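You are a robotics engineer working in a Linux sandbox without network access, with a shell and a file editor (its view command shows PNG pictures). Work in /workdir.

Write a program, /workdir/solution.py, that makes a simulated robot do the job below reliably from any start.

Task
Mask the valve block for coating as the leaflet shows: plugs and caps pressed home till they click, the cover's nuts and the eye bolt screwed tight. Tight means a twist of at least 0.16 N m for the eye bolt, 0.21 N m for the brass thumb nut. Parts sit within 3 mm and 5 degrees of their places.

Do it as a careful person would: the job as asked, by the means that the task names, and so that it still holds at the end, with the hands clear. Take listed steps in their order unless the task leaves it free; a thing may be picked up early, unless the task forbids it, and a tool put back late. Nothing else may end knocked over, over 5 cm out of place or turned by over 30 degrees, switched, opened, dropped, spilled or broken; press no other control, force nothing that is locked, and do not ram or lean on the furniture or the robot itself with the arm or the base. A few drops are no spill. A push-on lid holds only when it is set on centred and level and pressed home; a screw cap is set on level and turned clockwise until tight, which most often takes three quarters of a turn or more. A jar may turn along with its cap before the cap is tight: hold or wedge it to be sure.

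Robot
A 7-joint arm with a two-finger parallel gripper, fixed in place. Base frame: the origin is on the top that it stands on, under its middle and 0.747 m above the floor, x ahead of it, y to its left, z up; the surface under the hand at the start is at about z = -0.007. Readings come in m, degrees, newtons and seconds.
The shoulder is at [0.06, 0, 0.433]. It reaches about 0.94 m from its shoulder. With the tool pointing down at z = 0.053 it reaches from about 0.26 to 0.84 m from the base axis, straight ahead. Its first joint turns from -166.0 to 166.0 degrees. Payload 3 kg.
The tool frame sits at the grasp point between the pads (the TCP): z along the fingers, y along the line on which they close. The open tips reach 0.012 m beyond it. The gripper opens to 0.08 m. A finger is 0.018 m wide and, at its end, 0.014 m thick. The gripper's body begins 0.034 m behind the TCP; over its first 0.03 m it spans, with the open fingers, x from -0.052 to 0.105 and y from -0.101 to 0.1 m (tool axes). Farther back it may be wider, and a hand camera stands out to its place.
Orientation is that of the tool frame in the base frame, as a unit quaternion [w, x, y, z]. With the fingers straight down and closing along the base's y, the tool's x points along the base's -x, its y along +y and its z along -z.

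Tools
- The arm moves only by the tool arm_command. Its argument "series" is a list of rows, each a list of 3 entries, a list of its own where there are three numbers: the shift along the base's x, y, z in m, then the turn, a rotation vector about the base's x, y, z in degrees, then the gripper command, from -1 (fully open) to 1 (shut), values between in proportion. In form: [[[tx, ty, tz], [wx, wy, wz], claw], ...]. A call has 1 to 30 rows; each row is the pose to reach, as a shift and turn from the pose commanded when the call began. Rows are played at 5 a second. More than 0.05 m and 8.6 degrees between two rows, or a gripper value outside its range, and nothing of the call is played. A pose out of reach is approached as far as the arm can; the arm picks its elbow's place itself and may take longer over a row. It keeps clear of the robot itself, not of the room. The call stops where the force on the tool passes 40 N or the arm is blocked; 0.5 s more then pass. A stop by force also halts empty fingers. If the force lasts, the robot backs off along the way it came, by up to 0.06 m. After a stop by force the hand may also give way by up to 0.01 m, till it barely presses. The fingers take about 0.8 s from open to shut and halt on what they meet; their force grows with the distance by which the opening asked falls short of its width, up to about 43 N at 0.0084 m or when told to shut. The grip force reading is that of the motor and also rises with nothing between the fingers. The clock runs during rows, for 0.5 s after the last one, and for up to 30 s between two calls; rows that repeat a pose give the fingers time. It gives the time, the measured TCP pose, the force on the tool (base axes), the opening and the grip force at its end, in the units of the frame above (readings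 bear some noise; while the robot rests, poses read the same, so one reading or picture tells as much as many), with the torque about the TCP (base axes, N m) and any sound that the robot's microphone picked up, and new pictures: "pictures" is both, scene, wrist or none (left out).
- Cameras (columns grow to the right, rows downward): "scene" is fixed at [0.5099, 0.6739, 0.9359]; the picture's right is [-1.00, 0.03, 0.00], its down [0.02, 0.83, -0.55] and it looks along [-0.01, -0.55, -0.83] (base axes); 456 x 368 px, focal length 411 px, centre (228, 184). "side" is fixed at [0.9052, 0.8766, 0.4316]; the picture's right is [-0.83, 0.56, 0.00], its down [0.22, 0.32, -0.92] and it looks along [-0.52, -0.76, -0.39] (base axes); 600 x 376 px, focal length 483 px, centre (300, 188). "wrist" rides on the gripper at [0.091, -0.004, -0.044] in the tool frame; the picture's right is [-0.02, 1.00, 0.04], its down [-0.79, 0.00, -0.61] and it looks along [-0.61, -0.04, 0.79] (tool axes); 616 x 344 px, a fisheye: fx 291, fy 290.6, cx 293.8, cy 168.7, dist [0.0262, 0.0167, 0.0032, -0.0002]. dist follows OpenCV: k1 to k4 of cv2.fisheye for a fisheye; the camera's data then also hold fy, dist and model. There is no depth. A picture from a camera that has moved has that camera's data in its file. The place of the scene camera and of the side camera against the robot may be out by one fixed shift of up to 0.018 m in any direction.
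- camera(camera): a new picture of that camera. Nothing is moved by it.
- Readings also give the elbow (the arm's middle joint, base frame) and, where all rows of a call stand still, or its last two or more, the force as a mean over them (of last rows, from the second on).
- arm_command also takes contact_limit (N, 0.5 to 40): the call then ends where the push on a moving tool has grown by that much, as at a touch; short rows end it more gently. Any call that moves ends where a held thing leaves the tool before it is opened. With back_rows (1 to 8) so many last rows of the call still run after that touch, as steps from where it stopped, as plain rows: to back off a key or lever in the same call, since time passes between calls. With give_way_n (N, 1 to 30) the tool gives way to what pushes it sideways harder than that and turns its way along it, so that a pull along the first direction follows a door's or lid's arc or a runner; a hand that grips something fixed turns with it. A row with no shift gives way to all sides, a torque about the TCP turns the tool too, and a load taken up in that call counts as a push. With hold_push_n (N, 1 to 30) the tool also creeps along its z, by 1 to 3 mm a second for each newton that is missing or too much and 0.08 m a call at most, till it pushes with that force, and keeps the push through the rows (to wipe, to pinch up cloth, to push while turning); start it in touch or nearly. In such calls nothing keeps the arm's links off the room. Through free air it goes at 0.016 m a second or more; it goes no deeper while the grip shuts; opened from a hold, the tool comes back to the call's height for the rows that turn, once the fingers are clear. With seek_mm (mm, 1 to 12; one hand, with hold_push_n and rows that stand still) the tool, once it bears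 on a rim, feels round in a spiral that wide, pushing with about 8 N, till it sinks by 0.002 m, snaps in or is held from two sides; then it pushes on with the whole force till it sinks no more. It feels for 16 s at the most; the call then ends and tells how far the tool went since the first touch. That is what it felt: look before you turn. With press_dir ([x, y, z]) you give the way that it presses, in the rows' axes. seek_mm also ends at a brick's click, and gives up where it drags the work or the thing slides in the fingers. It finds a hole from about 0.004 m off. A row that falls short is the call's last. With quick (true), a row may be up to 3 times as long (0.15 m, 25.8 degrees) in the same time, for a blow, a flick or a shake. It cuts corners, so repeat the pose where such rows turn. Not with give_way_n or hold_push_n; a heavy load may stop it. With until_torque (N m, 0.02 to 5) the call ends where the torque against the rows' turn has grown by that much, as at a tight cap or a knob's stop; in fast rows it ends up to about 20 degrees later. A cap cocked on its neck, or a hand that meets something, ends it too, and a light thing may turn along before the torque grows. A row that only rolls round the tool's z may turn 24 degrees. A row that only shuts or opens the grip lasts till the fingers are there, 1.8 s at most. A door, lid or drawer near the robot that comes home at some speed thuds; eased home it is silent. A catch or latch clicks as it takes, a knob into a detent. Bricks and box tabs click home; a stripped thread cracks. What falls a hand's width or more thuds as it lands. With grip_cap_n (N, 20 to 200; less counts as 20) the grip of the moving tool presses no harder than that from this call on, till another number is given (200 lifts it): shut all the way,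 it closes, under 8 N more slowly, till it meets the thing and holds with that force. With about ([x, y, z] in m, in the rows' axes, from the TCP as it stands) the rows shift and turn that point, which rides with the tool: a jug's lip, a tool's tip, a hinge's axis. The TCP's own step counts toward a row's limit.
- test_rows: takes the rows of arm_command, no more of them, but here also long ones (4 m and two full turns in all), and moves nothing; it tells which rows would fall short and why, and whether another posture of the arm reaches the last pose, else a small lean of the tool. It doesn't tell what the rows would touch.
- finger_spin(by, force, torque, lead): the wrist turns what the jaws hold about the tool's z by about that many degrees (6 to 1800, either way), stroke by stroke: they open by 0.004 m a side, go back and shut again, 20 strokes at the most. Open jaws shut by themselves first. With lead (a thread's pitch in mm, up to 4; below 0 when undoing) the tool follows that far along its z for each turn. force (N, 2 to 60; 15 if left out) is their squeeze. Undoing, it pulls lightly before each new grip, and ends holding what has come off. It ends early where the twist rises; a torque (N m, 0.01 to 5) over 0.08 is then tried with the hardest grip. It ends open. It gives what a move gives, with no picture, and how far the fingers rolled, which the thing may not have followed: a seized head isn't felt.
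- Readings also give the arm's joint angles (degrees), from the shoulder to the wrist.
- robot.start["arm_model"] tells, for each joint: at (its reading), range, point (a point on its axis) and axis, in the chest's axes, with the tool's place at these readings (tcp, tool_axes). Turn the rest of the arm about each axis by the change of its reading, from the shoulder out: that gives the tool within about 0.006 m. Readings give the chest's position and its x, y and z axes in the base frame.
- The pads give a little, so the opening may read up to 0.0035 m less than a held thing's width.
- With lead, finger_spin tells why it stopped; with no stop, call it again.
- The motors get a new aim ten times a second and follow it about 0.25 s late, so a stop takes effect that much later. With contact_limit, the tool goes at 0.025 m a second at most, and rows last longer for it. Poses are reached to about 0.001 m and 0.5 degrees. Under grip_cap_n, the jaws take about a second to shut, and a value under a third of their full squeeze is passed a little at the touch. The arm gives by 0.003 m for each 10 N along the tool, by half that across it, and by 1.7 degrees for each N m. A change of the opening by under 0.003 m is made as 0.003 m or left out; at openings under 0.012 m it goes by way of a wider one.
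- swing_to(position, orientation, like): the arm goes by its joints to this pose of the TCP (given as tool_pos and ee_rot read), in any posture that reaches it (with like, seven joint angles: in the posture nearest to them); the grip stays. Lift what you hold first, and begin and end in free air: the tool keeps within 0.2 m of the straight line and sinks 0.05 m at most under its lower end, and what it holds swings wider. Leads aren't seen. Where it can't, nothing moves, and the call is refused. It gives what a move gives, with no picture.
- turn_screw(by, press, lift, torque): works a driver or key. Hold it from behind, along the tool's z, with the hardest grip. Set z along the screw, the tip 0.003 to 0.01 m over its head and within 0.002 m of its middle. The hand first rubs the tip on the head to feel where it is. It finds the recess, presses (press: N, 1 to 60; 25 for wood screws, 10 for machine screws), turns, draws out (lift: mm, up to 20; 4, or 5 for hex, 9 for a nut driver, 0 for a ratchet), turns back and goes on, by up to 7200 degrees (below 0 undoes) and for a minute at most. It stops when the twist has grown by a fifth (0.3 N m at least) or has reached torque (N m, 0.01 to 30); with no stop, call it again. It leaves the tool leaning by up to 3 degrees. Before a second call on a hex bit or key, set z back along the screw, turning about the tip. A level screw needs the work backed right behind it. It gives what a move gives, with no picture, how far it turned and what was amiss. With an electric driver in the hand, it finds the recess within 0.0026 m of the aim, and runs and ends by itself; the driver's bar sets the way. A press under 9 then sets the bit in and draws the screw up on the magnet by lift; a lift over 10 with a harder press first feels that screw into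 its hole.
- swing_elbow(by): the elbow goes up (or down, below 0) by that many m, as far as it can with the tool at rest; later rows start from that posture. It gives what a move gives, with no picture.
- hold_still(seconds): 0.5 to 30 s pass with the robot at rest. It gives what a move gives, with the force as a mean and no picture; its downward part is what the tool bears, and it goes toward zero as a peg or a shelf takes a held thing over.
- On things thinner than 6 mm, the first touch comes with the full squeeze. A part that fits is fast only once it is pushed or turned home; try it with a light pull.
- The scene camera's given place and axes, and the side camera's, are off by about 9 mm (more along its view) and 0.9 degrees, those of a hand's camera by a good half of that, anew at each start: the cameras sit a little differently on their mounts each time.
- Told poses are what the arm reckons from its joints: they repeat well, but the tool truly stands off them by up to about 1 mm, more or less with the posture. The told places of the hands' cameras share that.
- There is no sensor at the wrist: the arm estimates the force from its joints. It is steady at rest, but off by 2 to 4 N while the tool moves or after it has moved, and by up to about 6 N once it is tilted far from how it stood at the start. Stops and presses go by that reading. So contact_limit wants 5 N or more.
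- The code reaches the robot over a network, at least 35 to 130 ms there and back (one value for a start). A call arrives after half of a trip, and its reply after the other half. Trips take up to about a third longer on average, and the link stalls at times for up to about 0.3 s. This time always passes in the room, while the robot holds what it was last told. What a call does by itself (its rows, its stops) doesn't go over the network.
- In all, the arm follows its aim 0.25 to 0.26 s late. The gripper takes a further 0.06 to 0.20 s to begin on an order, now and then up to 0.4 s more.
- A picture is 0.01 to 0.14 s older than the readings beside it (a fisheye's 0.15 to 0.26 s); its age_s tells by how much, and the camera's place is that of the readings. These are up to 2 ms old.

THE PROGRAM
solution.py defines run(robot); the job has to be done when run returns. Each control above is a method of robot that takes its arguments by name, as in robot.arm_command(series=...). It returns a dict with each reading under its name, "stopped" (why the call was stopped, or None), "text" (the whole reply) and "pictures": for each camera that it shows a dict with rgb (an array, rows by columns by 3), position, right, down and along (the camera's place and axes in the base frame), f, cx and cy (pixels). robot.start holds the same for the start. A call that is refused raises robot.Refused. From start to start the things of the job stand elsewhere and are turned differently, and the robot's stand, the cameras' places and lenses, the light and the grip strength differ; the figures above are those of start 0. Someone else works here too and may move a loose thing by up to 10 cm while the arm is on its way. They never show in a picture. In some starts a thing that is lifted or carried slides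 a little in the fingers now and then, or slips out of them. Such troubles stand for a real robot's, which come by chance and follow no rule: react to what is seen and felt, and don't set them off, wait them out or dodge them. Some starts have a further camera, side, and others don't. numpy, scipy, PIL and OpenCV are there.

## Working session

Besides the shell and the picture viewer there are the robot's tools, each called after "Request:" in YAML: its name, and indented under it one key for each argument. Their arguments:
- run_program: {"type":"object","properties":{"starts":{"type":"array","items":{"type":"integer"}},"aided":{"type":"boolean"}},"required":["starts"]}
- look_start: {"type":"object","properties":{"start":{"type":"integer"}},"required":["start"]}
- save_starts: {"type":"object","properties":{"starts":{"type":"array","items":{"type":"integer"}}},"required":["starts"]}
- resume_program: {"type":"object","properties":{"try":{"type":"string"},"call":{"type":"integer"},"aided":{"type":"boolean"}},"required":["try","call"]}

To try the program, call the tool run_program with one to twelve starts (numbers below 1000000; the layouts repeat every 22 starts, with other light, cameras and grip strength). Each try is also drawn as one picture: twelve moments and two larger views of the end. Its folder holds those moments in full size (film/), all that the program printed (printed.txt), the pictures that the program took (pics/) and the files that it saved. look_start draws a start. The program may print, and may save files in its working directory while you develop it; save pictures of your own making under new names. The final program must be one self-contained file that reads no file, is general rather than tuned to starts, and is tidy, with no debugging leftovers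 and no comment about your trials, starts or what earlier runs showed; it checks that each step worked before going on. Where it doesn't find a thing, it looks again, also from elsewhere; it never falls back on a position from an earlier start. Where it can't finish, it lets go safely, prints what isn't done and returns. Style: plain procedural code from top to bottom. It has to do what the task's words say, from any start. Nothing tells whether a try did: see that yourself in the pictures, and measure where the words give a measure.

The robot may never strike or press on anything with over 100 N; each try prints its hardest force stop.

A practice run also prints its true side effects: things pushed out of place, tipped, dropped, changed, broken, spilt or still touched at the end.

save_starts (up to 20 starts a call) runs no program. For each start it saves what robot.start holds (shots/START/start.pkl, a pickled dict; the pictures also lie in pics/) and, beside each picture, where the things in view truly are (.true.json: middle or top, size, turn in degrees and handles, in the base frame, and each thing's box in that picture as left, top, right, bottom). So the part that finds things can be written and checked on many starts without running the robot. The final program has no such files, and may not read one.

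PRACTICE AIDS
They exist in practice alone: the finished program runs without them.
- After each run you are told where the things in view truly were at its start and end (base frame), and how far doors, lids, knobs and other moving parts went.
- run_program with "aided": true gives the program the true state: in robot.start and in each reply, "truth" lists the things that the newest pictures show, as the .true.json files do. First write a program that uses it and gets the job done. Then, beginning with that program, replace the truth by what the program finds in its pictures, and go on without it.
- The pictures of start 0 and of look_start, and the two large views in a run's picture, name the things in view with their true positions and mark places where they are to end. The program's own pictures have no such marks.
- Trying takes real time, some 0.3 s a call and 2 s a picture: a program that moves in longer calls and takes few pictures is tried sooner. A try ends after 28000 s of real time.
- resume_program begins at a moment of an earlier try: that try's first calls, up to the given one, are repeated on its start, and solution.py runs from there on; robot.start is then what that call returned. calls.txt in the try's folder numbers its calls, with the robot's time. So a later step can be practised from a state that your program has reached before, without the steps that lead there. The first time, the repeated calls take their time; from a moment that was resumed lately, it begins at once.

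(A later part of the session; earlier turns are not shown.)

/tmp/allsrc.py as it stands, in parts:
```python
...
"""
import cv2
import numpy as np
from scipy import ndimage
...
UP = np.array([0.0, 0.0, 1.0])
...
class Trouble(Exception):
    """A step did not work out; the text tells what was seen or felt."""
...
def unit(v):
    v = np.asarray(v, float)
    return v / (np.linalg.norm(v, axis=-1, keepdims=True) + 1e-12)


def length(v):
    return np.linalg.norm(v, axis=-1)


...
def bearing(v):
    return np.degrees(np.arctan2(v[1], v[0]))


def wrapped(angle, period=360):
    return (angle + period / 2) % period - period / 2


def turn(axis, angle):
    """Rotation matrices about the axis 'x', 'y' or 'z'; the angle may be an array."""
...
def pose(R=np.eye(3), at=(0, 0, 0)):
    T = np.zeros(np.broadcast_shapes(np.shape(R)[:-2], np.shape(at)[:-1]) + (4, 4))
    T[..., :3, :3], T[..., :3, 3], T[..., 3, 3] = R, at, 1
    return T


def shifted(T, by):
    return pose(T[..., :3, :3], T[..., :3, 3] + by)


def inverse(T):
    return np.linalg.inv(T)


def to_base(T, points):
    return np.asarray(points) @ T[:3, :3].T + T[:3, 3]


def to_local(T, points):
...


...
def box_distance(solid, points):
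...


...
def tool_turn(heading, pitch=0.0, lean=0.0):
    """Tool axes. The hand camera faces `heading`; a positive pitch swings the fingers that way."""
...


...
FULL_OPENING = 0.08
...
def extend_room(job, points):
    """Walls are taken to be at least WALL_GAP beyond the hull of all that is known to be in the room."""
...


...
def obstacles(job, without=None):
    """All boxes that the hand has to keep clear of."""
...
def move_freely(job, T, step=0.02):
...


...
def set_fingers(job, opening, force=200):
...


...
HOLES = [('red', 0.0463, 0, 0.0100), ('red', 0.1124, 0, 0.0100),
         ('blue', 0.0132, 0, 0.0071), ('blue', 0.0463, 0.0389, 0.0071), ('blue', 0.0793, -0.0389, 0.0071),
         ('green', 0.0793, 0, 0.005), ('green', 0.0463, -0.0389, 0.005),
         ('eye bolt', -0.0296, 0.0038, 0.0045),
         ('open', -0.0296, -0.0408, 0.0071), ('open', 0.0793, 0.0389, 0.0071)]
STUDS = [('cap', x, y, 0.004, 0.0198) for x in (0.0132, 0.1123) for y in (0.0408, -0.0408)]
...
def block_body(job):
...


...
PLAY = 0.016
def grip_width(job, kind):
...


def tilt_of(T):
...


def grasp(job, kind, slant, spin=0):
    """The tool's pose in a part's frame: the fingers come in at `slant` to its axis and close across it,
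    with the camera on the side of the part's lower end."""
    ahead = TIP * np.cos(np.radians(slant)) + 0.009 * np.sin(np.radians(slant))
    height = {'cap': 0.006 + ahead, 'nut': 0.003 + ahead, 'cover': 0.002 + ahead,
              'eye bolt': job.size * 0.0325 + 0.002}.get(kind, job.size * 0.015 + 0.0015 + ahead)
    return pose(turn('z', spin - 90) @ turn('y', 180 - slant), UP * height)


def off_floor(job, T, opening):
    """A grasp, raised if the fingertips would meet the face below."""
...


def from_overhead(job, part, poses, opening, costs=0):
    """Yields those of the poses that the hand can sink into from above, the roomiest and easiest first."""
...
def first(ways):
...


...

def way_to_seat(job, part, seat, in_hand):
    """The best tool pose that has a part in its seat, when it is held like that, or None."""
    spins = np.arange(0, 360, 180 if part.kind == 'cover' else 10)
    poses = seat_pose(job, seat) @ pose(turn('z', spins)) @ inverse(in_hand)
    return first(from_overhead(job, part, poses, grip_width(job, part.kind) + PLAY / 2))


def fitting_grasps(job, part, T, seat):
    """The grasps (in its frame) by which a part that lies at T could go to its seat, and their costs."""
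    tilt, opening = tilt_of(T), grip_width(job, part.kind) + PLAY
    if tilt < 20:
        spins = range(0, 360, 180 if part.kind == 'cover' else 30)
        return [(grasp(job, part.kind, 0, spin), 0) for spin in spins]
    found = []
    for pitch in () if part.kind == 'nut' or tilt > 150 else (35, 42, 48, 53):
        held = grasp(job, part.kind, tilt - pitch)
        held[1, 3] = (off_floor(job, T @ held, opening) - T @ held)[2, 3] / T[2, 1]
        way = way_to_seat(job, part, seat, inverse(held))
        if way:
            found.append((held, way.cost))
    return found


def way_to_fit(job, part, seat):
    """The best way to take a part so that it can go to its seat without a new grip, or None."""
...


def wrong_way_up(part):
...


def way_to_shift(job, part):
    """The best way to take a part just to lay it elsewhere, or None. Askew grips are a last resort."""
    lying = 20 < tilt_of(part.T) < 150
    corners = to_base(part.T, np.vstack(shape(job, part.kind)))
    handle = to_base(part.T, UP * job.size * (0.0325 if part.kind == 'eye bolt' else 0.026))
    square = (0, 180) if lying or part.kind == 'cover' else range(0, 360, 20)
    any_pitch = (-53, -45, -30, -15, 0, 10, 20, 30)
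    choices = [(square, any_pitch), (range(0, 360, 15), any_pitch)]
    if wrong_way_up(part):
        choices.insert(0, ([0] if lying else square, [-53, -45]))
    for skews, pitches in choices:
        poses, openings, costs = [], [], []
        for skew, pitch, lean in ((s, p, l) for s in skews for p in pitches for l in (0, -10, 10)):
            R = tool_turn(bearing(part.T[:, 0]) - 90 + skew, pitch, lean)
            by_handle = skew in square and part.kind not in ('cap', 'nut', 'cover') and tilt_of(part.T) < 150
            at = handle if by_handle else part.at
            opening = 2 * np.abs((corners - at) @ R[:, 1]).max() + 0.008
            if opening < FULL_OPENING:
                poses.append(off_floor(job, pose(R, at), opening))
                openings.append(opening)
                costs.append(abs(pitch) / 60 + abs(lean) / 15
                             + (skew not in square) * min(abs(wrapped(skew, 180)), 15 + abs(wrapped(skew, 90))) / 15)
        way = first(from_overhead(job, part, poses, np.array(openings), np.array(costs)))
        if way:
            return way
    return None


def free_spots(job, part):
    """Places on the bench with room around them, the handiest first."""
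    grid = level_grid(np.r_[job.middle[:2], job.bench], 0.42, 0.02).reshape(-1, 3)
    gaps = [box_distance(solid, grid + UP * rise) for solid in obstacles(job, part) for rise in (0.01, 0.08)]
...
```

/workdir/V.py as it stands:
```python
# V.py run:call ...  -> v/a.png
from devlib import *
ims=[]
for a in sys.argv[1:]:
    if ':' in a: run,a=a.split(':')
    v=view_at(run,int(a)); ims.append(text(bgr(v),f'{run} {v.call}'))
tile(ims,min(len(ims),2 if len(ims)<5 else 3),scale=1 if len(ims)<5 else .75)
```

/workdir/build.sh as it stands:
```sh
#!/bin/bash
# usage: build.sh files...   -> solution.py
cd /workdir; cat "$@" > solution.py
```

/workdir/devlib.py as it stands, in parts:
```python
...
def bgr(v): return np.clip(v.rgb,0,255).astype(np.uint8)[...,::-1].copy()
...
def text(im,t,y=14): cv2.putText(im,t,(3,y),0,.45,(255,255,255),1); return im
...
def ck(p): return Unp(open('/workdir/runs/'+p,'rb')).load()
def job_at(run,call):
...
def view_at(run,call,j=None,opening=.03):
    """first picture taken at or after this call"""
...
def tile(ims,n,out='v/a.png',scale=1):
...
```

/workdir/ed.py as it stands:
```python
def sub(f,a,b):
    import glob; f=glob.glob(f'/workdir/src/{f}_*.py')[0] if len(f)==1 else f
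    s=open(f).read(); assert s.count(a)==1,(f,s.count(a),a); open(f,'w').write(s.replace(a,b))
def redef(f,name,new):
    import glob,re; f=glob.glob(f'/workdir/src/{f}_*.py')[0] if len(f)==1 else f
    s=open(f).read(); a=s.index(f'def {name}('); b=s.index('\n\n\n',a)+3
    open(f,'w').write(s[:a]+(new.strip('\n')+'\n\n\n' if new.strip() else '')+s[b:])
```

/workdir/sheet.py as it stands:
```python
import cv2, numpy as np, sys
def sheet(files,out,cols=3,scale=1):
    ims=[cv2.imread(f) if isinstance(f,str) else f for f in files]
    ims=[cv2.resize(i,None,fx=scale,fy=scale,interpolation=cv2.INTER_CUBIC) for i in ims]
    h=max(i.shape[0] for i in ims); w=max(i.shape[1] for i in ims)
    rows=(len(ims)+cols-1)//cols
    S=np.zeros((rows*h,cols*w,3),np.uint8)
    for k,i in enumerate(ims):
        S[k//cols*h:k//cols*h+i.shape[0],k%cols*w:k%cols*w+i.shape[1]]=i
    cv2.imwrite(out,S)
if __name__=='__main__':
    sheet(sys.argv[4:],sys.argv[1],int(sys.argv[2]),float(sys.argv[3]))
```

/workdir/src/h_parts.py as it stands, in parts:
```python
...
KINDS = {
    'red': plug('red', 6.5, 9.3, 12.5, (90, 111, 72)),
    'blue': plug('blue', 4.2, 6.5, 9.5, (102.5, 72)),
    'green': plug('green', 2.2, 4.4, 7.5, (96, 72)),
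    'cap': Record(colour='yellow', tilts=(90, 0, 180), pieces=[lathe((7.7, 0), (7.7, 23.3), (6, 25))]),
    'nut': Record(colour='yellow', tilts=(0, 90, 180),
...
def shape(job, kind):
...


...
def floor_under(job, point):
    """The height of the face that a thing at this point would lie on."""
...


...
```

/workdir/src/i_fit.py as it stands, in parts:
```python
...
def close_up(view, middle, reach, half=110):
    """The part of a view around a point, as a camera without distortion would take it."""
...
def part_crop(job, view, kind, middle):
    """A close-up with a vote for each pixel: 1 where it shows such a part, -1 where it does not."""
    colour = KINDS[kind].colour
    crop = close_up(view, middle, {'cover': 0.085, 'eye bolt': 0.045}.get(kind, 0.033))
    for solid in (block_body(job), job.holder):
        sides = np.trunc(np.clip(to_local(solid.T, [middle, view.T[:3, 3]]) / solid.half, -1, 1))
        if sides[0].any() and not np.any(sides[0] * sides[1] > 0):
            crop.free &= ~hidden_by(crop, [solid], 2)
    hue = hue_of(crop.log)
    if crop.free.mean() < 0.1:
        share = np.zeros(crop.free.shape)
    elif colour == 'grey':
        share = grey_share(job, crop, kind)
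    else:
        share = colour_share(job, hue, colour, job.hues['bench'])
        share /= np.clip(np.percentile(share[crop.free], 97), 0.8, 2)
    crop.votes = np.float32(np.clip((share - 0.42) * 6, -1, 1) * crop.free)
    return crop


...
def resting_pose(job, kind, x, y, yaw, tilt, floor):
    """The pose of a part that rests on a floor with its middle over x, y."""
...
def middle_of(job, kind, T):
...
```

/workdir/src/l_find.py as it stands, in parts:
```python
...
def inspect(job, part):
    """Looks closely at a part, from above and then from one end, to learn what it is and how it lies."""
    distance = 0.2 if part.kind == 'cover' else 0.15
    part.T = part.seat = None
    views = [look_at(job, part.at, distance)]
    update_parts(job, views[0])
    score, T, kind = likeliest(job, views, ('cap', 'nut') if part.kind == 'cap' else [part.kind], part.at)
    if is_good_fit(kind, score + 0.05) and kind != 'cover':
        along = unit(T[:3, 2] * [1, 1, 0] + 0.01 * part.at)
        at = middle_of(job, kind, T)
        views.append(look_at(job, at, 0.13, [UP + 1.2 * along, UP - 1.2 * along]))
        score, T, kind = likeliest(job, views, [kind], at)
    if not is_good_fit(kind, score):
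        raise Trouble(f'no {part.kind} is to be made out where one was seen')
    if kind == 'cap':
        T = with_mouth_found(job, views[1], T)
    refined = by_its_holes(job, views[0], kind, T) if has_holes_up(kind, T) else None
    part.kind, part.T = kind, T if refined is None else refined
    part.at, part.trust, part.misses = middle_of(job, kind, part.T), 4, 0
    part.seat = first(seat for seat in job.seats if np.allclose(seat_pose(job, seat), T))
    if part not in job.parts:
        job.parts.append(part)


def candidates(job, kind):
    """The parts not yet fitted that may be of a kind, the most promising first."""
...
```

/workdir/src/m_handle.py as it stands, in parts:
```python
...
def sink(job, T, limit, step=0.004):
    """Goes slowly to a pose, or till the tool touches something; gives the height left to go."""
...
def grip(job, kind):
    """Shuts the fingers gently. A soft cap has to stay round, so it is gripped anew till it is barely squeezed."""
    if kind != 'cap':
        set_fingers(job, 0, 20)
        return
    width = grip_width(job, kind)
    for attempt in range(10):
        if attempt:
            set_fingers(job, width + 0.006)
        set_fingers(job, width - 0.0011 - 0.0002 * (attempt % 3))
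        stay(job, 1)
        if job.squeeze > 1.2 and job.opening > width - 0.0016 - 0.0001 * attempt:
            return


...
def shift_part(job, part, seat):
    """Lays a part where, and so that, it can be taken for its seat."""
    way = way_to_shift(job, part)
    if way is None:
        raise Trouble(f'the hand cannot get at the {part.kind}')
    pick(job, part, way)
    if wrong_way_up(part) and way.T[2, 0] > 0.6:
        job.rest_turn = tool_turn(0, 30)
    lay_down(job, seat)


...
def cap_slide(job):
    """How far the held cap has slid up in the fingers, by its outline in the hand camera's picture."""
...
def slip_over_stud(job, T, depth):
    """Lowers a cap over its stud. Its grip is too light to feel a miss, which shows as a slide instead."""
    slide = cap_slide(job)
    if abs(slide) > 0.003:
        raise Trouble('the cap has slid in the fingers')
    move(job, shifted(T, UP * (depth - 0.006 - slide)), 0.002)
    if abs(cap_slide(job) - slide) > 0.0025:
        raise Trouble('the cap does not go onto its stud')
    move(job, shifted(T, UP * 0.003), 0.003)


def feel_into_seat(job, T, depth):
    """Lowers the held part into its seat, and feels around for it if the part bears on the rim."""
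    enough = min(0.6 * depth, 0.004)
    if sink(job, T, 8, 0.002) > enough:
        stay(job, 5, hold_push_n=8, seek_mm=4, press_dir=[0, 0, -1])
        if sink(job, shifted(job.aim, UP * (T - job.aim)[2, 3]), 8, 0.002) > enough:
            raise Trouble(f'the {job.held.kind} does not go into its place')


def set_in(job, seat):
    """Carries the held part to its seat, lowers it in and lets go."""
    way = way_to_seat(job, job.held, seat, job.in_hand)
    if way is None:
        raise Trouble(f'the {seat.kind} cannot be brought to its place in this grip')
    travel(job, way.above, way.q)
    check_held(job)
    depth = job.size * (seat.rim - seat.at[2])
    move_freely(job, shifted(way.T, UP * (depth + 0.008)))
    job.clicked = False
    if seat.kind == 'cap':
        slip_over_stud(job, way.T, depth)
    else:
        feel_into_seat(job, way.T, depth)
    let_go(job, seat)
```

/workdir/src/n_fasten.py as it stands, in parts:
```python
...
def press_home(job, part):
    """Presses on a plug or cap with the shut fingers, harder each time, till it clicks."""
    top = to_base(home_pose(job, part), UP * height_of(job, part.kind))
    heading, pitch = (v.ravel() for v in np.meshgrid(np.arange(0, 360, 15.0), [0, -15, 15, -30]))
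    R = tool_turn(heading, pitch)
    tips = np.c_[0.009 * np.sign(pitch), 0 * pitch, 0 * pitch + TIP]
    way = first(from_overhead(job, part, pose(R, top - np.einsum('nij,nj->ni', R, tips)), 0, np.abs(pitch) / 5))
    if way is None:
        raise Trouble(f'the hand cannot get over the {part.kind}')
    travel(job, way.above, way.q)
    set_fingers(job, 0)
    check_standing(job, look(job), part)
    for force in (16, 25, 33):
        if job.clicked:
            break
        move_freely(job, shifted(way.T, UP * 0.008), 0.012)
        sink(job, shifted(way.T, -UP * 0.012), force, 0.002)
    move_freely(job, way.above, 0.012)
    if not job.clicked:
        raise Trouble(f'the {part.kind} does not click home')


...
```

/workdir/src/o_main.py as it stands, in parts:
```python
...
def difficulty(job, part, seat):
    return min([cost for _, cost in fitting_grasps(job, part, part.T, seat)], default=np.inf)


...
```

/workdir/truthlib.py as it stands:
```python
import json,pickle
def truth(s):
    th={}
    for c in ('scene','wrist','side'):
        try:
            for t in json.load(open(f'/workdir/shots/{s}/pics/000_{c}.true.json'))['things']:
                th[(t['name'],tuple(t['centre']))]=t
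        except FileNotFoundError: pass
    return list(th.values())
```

```bash
cd /workdir && cat > t13.py <<'EOF'
from devlib import *
ims=[]
for run,calls in (('040_start101',(437,440,566,569,715,718)),('040_start103',(429,432,554,557,627,630)),('040_start102',(438,441,501,504,570,573))):
    for n in calls:
        j=job_at(run,n); v=view_at(run,n,j,.015); tool=v.T@inverse(j.mount@j.camera_fix)
        c=close_up(v,to_base(tool,(0.004,0,0.004)),.033); im=bgr(c); ims.append(text(np.uint8(255*(im/255)**.6),f'{run} {n}'))
tile(ims,6)
j=job_at('040_start102',662)
print(j.holder.T[:3,3],j.holder.half,bearing(j.holder.T[:,0]))
for p in j.parts:
    if not p.seat: print(p.kind,p.at,p.trust)
EOF
python3 t13.py; grep -A12 "===== cover" runs/040_start102/log.txt | cut -c1-150;  grep -A28 "===== cover" runs/040_start103/log.txt | cut -c1-150
```

```text
[0.7524 0.1606 0.0097] [0.0878 0.0487 0.0112] 168.0
nut [0.5718 0.014  0.0076] 4
cover [ 0.3421 -0.1091  0.0085] 1
nut [0.387  0.3834 0.0076] 4
eye bolt [0.7162 0.2569 0.0085] 4
   # ===== cover 662 960.6 15:06
663 963.1 swing {'q': [8, 31, 0, 129, -23, 38, -82], 'dq': 0, 'err': 0.8} [0.5261, 0.0463, 0.1063] F [0.1, 0.2, -1.0] M 0.04 o 0.0 29.8 stops so far: 
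664 965.5 swing {'q': [3, 22, -9, 146, -34, 48, -15], 'dq': 0, 'err': 0.6} [0.3791, -0.0983, 0.1256] F [-0.3, 0.5, -1.3] M 0.0 o 0.0 29.5 stops so far
665 966.5 hold_ {'seconds': 0.5} [0.3793, -0.0981, 0.1255] F [-0.3, 0.5, -1.3] M -0.01 o 0.0 29.4 stops so far: 1, the hardest at 40 N
   # likeliest 1 cover 0.98 tilt 0 [0.343, -0.109, 0.005]
   # by_its_holes [ 0.1 -0.1]
   # inspect
   # TROUBLE in shift_part the hand cannot get at the cover
667 967.6 arm_c {'rows': (1, [0.0, 0.0, 2.0], 0.0, 1.0)} [0.3794, -0.0981, 0.1273] F [-0.4, 1.3, -2.6] M 0.04 o 0.0 29.3 stops so far: 1, the hardest 
668 968.5 swing {'q': [3, 23, -9, 145, -34, 47, -15], 'dq': 0, 'err': 0.4} [0.3804, -0.0982, 0.1224] F [-1.1, -0.1, -0.6] M 0.04 o 0.0 29.2 stops so f
669 969.6 hold_ {'seconds': 0.5} [0.3804, -0.0981, 0.1225] F [-1.1, -0.1, -0.7] M 0.03 o 0.0 29.3 stops so far: 1, the hardest at 40 N
   # likeliest 1 cover 0.98 tilt 0 [0.343, -0.109, 0.005]
   # by_its_holes [ 0.3 -0.1]
   # ===== cover 809 1176.1 15:08
810 1178.7 swing {'q': [-23, 26, 0, 140, -4, 24, -77], 'dq': 0, 'err': 0.4} [0.46, -0.1716, 0.1108] F [-2.1, 0.0, 0.7] M -0.2 o 0.0 22.6 stops so far:
811 1181.1 swing {'q': [-25, 19, -4, 152, -3, 30, -6], 'dq': 0, 'err': 0.4} [0.3538, -0.1717, 0.1182] F [-0.9, -0.4, 1.8] M -0.09 o 0.0 23.0 stops so 
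812 1182.2 hold_ {'seconds': 0.5} [0.3538, -0.1716, 0.1182] F [-0.9, -0.4, 1.8] M -0.11 o 0.0 22.8 stops so far: 1, the hardest at 48 N
   # likeliest 1 cover 0.98 tilt 0 [0.282, -0.144, -0.003]
   # by_its_holes [ 0.  -0.1]
   # inspect
814 1183.8 arm_c {'grip_cap_n': 200, 'rows': (2, [0, 0, 0], 0.0, -0.36)} [0.3539, -0.1715, 0.1182] F [-1.7, 0.1, 1.1] M -0.09 o 0.0541 0.1 stops so fa
815 1185.5 swing {'q': [-56, 31, 14, 161, -5, 5, -6], 'dq': 0, 'err': 0.9} [0.2818, -0.1437, 0.0526] F [-1.9, 0.4, 1.1] M -0.19 o 0.0541 0.1 stops so 
816 1186.6 hold_ {'seconds': 0.5} [0.2819, -0.1439, 0.0527] F [-1.9, 0.4, 1.1] M -0.19 o 0.0541 0.0 stops so far: 1, the hardest at 48 N
   # refit 0.96 [ 1.2 -0.5 -0. ]
   # by_its_holes [-0.2  0.5]
818 1187.5 arm_c {'rows': (1, [-0.2, 0.5, -15.0], 0.0, -0.36)} [0.2821, -0.1433, 0.0378] F [-3.3, -0.5, 3.0] M -0.23 o 0.0541 0.1 stops so far: 1, the
819 1189.6 arm_c {'contact_limit': 9, 'rows': (7, [0.0, 0.0, -25.0], 0.0, -0.36)} [0.2818, -0.1437, 0.0127] F [-0.1, 1.2, 1.8] M -0.01 o 0.0541 0.0 st
820 1191.2 arm_c {'grip_cap_n': 20, 'rows': (2, [0, 0, 0], 0.0, 1.0)} [0.2819, -0.1435, 0.0127] F [-0.7, 1.2, 2.5] M -0.09 o 0.0454 18.8 stops so far:
821 1192.7 arm_c {'rows': (4, [0.0, 0.0, 40.0], 0.0, 1.0)} [0.2815, -0.1436, 0.052] F [-1.3, 0.9, 0.0] M -0.38 o 0.0454 18.6 stops so far: 1, the hard
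   # pick
822 1194.8 swing {'q': [-72, 37, 23, 157, -10, 0, 28], 'dq': 44, 'err': 54.2} [0.3241, -0.1706, 0.0478] F [0.7, 1.6, 2.6] M -0.21 o 0.0285 0.0 stops s
   # TROUBLE in lay_down a swing ended short: the held thing left the tool; the commanded pose is now the measured one
823 1196.3 arm_c {'rows': (5, [0.0, 0.0, 52.4], 0.0, 1.0)} [0.3238, -0.1694, 0.1003] F [-0.6, 0.1, 1.4] M -0.39 o 0.0 13.6 stops so far: 1, the hardes
824 1198.1 swing {'q': [-61, 7, 21, 147, 6, 46, 15], 'dq': 0, 'err': 0.4} [0.3613, -0.2337, 0.2087] F [-1.1, 1.0, 1.2] M -0.34 o 0.0 13.8 stops so far
825 1199.2 hold_ {'seconds': 0.5} [0.3613, -0.2337, 0.2087] F [-1.1, 1.0, 1.2] M -0.33 o 0.0 13.3 stops so far: 1, the hardest at 48 N
   # search
827 1200.7 swing {'q': [-47, 22, 8, 146, 8, 32, 14], 'dq': 1, 'err': 0.3} [0.3658, -0.2187, 0.1181] F [-1.6, -0.1, 0.9] M 0.01 o 0.0 14.0 stops so far
828 1201.7 hold_ {'seconds': 0.5} [0.3657, -0.2187, 0.1182] F [-1.7, -0.1, 0.9] M 0.01 o 0.0 13.4 stops so far: 1, the hardest at 48 N
   # likeliest 1 cover 0.43 tilt 0 [0.328, -0.112, -0.003]
   # TROUBLE in inspect no cover is to be made out where one was seen
830 1202.8 swing {'q': [-47, 22, 8, 146, 8, 32, 14], 'dq': 1, 'err': 0.5} [0.3653, -0.2178, 0.1184] F [-1.5, -0.1, 1.1] M -0.02 o 0.0 13.4 stops so fa
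831 1203.8 hold_ {'seconds': 0.5} [0.3653, -0.2179, 0.1184] F [-1.5, -0.1, 1.1] M -0.02 o 0.0 14.0 stops so far: 1, the hardest at 48 N
```

View /workdir/v/a.png

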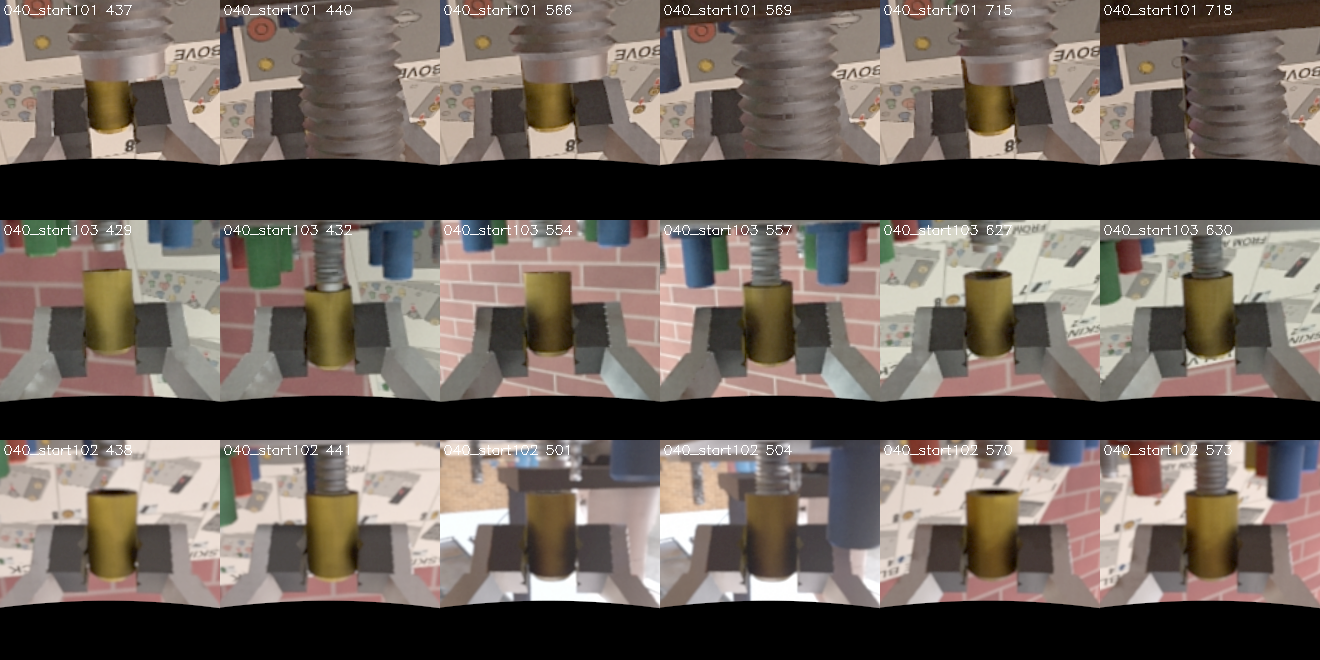

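```bash
cd /workdir && grep -A150 "===== cover" runs/040_start103/log.txt | grep -B1 "likeliest" | grep -v '^--' | cut -c1-75 | paste - - | head -20; python3 V.py 040_start103:813 826 829 845
```

```text
812 1182.2 hold_ {'seconds': 0.5} [0.3538, -0.1716, 0.1182] F [-0.9, -0.4, 	   # likeliest 1 cover 0.98 tilt 0 [0.282, -0.144, -0.003]
828 1201.7 hold_ {'seconds': 0.5} [0.3657, -0.2187, 0.1182] F [-1.7, -0.1, 	   # likeliest 1 cover 0.43 tilt 0 [0.328, -0.112, -0.003]
831 1203.8 hold_ {'seconds': 0.5} [0.3653, -0.2179, 0.1184] F [-1.5, -0.1, 	   # likeliest 1 cover 0.42 tilt 0 [0.328, -0.113, -0.003]
834 1206.1 hold_ {'seconds': 0.5} [0.3653, -0.2178, 0.1184] F [-1.5, -0.1, 	   # likeliest 1 cover 0.43 tilt 0 [0.329, -0.113, -0.003]
890 1269.7 hold_ {'seconds': 0.5} [0.403, -0.1568, 0.1181] F [-3.2, -0.6, 0	   # likeliest 1 cover 0.98 tilt 0 [0.329, -0.155, -0.003]
894 1272.8 hold_ {'seconds': 0.5} [0.4028, -0.1556, 0.1149] F [-2.8, -2.2, 	   # likeliest 1 cover 0.97 tilt 0 [0.329, -0.154, -0.003]
898 1275.8 hold_ {'seconds': 0.5} [0.4023, -0.1547, 0.1149] F [-4.8, -1.2, 	   # likeliest 1 cover 0.42 tilt 0 [0.329, -0.115, -0.003]
901 1277.9 hold_ {'seconds': 0.5} [0.4021, -0.1547, 0.1165] F [-4.4, -0.4, 	   # likeliest 1 cover 0.97 tilt 0 [0.329, -0.155, -0.003]
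905 1281.0 hold_ {'seconds': 0.5} [0.4024, -0.1545, 0.1152] F [-3.4, -2.3, 	   # likeliest 1 cover 0.41 tilt 0 [0.331, -0.113, -0.003]
908 1283.1 hold_ {'seconds': 0.5} [0.4021, -0.1547, 0.1163] F [-2.6, -1.6, 	   # likeliest 1 cover 0.97 tilt 0 [0.329, -0.155, -0.003]
912 1286.2 hold_ {'seconds': 0.5} [0.4021, -0.1546, 0.1147] F [-2.8, -1.6, 	   # likeliest 1 cover 0.42 tilt 0 [0.329, -0.114, -0.003]
915 1288.3 hold_ {'seconds': 0.5} [0.4022, -0.1547, 0.1165] F [-2.6, -0.7, 	   # likeliest 1 cover 0.97 tilt 0 [0.329, -0.155, -0.003]
919 1291.3 hold_ {'seconds': 0.5} [0.4023, -0.1545, 0.115] F [-4.1, -0.2, 0	   # likeliest 1 cover 0.42 tilt 0 [0.329, -0.114, -0.003]
922 1293.6 hold_ {'seconds': 0.5} [0.4023, -0.1545, 0.1165] F [-3.3, -0.4, 	   # likeliest 1 cover 0.41 tilt 0 [0.329, -0.115, -0.003]
```

View /workdir/v/a.png

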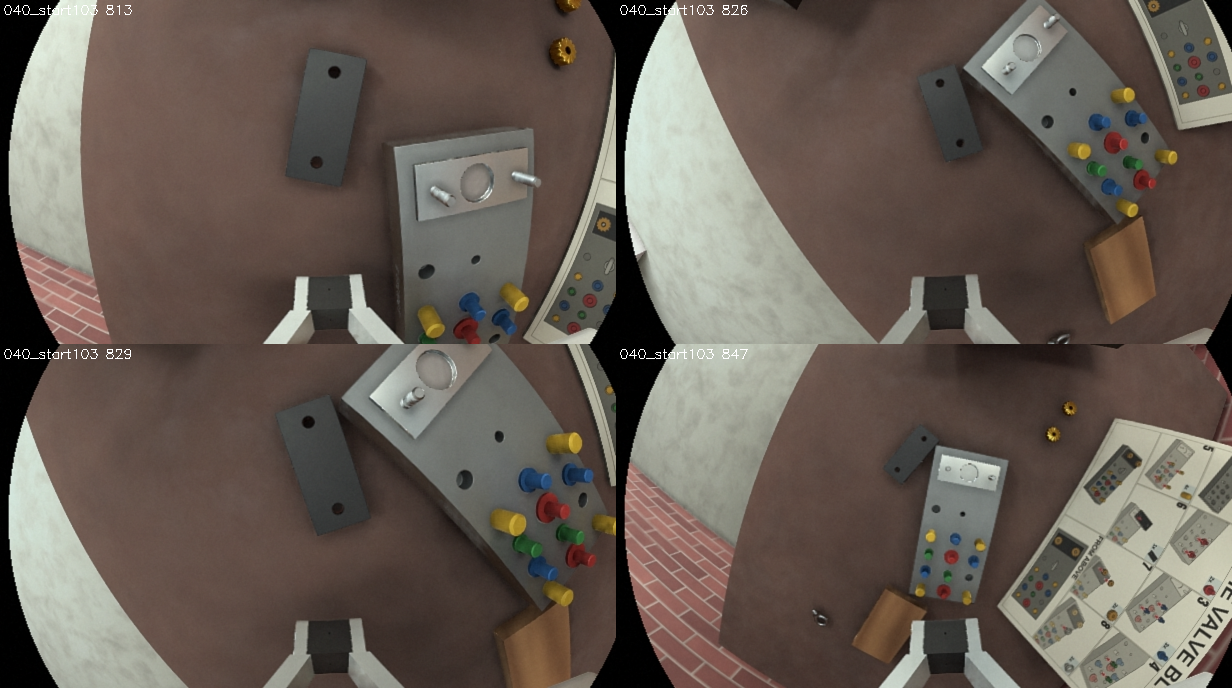

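```bash
cd /workdir && cat > e_.py <<'EOF'
from ed import *
sub('i','''        if sides[0].any() and not np.any(sides[0] * sides[1] > 0):''','''        if sides[0].any() and (colour == 'grey' or not np.any(sides[0] * sides[1] > 0)):''')
sub('l','''    if part not in job.parts:
''','''    extend_room(job, part.at)
    if part not in job.parts:
''')
sub('k','''    return first(from_overhead(job, part, poses, grip_width(job, part.kind) + PLAY / 2))
''','''    costs = 2.0 * np.array([part.kind == 'cap' and not load_in_sight(job, T, in_hand) for T in poses])
    return first(from_overhead(job, part, poses, grip_width(job, part.kind) + PLAY / 2, costs))
''')
sub('k','''def way_to_seat(''','''def load_in_sight(job, T, in_hand):
    """Whether no stud or port lies on the line from the hand camera to a held cap."""
    eye, load = (to_local(job.block, to_base(T, M[:3, 3]))[:2] for M in (job.mount, in_hand))
    line = load + unit(eye - load) * np.arange(0.025, length(eye - load), 0.004)[:, None]
    posts = job.size * np.array([place[1:3] for place in HOLES[:7] + STUDS])
    return length(line[:, None] - posts).min() > 0.01


def way_to_seat(''')
sub('m','''    if abs(cap_slide(job) - slide) > 0.0025:''','''    if load_in_sight(job, T, job.in_hand) and abs(cap_slide(job) - slide) > 0.0025:''')
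sub('m','''        raise Trouble('the cap has slid in the fingers')
''','''        raise Trouble('the cap has slid in the fingers')
    move_freely(job, shifted(T, UP * (depth + 0.006)))
''')
sub('m','''    move_freely(job, shifted(way.T, UP * (depth + 0.008)))
''','')
sub('m','''    enough = min(0.6 * depth, 0.004)
''','''    enough = min(0.6 * depth, 0.004)
    move_freely(job, shifted(T, UP * (depth + 0.008)))
''')
sub('m',"set_fingers(job, 0, 20)","set_fingers(job, 0, 200 if kind in ('cover', 'nut') else 20)")
sub('m','"""Shuts the fingers gently. A soft','"""Shuts the fingers. A soft')
sub('n','''        move_freely(job, shifted(way.T, UP * 0.008), 0.012)
        sink(job, shifted(way.T, -UP * 0.012), force, 0.002)''','''        move_freely(job, shifted(way.T, UP * 0.005), 0.008)
        sink(job, shifted(way.T, -UP * 0.01), force, 0.001)''')
sub('n','(16, 25, 33)','(20, 28, 35)')
sub('k','0.009 * np.sin(np.radians(slant))','0.009 * abs(np.sin(np.radians(slant)))')
redef('k','fitting_grasps','''
def fitting_grasps(job, part, T, seat):
    """The grasps (in its frame) by which a part that lies at T could go to its seat, and their costs."""
    tilt, opening, found = tilt_of(T), grip_width(job, part.kind) + PLAY, []
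    if tilt < 20:
        spins = range(0, 360, 180 if part.kind in ('cover', 'eye bolt') else 30)
        for slant in (0, -20, 20, -40):
            way = way_to_seat(job, part, seat, inverse(grasp(job, part.kind, slant)))
            found += [(grasp(job, part.kind, slant, spin), way.cost + abs(slant) / 20) for spin in spins if way]
    elif tilt < 150 and part.kind != 'nut':
        for pitch in (35, 42, 48, 53):
            held = grasp(job, part.kind, tilt - pitch)
            held[1, 3] = (off_floor(job, T @ held, opening) - T @ held)[2, 3] / T[2, 1]
            way = way_to_seat(job, part, seat, inverse(held))
            found += [(held, way.cost)] if way else []
    return found
''')
redef('k','way_to_shift','''
def way_to_shift(job, part):
    """The best way to take a part just to lay it elsewhere, or None.
    Grips that are askew or off its middle are a last resort."""
    lying = 20 < tilt_of(part.T) < 150
    corners = to_base(part.T, np.vstack(shape(job, part.kind)))
    handle = to_base(part.T, UP * job.size * (0.0325 if part.kind == 'eye bolt' else 0.026))
    square = (0, 180) if lying or part.kind == 'cover' else range(0, 360, 15)
    any_pitch = (-53, -45, -30, -15, 0, 10, 20, 30)
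    aside = 0.03 if part.kind == 'cover' else 0.005
    choices = [(square, any_pitch, [0]), (range(0, 360, 15), any_pitch, [0, -aside, aside])]
    if wrong_way_up(part):
        choices.insert(0, ([0] if lying else square, [-53, -45], [0]))
    for skews, pitches, offsets in choices:
        poses, openings, costs = [], [], []
        for skew, pitch, offset, lean in product(skews, pitches, offsets, (0, -10, 10)):
            heading = bearing(part.T[:, 0]) - 90 + skew
            R = tool_turn(heading, pitch, lean)
            by_handle = skew in square and part.kind not in ('cap', 'nut', 'cover') and tilt_of(part.T) < 150
            at = (handle if by_handle else part.at) + offset * turn('z', heading)[:, 0]
            opening = 2 * np.abs((corners - at) @ R[:, 1]).max() + 0.008
            if opening < FULL_OPENING:
                askew = 0 if skew in square else min(abs(wrapped(skew, 180)), 15 + abs(wrapped(skew, 90)))
                poses.append(off_floor(job, pose(R, at), opening))
                openings.append(opening)
                costs.append(abs(pitch) / 60 + (abs(lean) + askew) / 15 + abs(offset / aside) / 2)
        way = first(from_overhead(job, part, poses, np.array(openings), np.array(costs)))
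        if way:
            return way
    return None
''')
sub('a','import cv2\n','from itertools import product\n\nimport cv2\n')
EOF
python3 e_.py; cat > t14.py <<'EOF'
from devlib import *
rng=np.random.default_rng(int(sys.argv[1])); mode=sys.argv[2]
import collections; res=collections.defaultdict(list)
for it in range(int(sys.argv[3])):
    run=rng.choice(['040_start101','040_start102','040_start103'])
    j=ck(rng.choice(glob.glob(f'runs/{run}/ck_*'))[5:])[0]; kind=j.seats[0].kind
    if kind=='cover' and rng.random()<.7: kind=rng.choice(['nut','eye bolt'])
    part=candidates(j,kind)[0]; part.kind=kind; seat=[s for s in j.seats if s.kind==kind][0]
    sol=obstacles(j,part)
    while 1:
        at=to_base(j.block,rng.uniform(-1,1,3)*[.2,.12,0]); fl=floor_under(j,at)
        if (mode=='on')!=(fl>j.bench+.03): continue
        T=resting_pose(j,kind,at[0],at[1],rng.uniform(0,360),KINDS[kind].tilts[0],fl); P=to_base(T,np.vstack(shape(j,kind)))+UP*.001
        g=min(box_distance(s,P).min() for s in sol)
        if g>0 and (mode=='on' or box_distance(block_body(j),P).min()<.006): break
    part.T,part.at=T,middle_of(j,kind,T); t=time.time()
    w=way_to_fit(j,part,seat); t1=time.time()-t; w2=w or way_to_shift(j,part)
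    res[kind].append(('F' if w else 'S' if w2 else '-')+f'{t1:.0f}/{time.time()-t:.0f}')
    if not w2: print(run,kind,(to_local(j.block,part.at)*1000).round(),round(bearing(j.block[:3,:3].T@T[:3,2])))
for k in res: print(mode,k,*res[k])
EOF
(python3 t14.py 0 by 30 > /tmp/a.txt &  python3 t14.py 1 on 30 > /tmp/b.txt; wait); cat /tmp/a.txt /tmp/b.txt
```

```text
040_start102 blue [158. -66. -32.] -13
040_start103 cap [122. -75. -32.] 161
040_start103 cap [-83. -75. -32.] 60
by blue S0/1 S0/1 -0/1 S0/1 S0/1 S0/2 S0/2 S0/0 S0/1 S0/2 S0/1
by green S0/1 S0/2 S0/1 S0/1 S0/1 S0/0
by cap S0/1 S0/1 S0/1 -0/2 -0/1 S0/0
by red S0/1 S0/1 S0/1 S0/0 S0/1 S0/1
by eye bolt S0/2
on blue S0/0 S0/0 S0/2 S0/0 S0/0 S0/2
on green S0/2 S0/2 S0/2 S0/0 S0/0 S0/0 S0/0
on red S0/0 F0/0 F0/0 S0/0 F0/0 S0/0 F0/0
on cap S0/2 F0/0 S0/2 S0/2 S0/2 S0/2 S0/0 S0/0 S0/0
on cover S0/0
```

```bash
cd /workdir && cat > S.sh <<'EOF'
#!/bin/bash
# S.sh run : per-start summary of parts and troubles
for d in /workdir/runs/$1_start*; do echo; echo == $(basename $d); grep -n "=====\|TROUBLE\|# search" $d/log.txt | sed 's/: *# / /; s/; the commanded.*//; s/TROUBLE in //' | cut -c1-110 | awk '/=====/{printf "%s ",$3":"$(NF-2); next}{k=$0; sub(/^[0-9]+/,"",k); if(k!=last) printf "\n  L%s | ",$0; else printf "+"; last=k}'; done; echo
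EOF
chmod +x S.sh; ./build.sh src/*.py dev_tail.py
```

```text
(no output)
```

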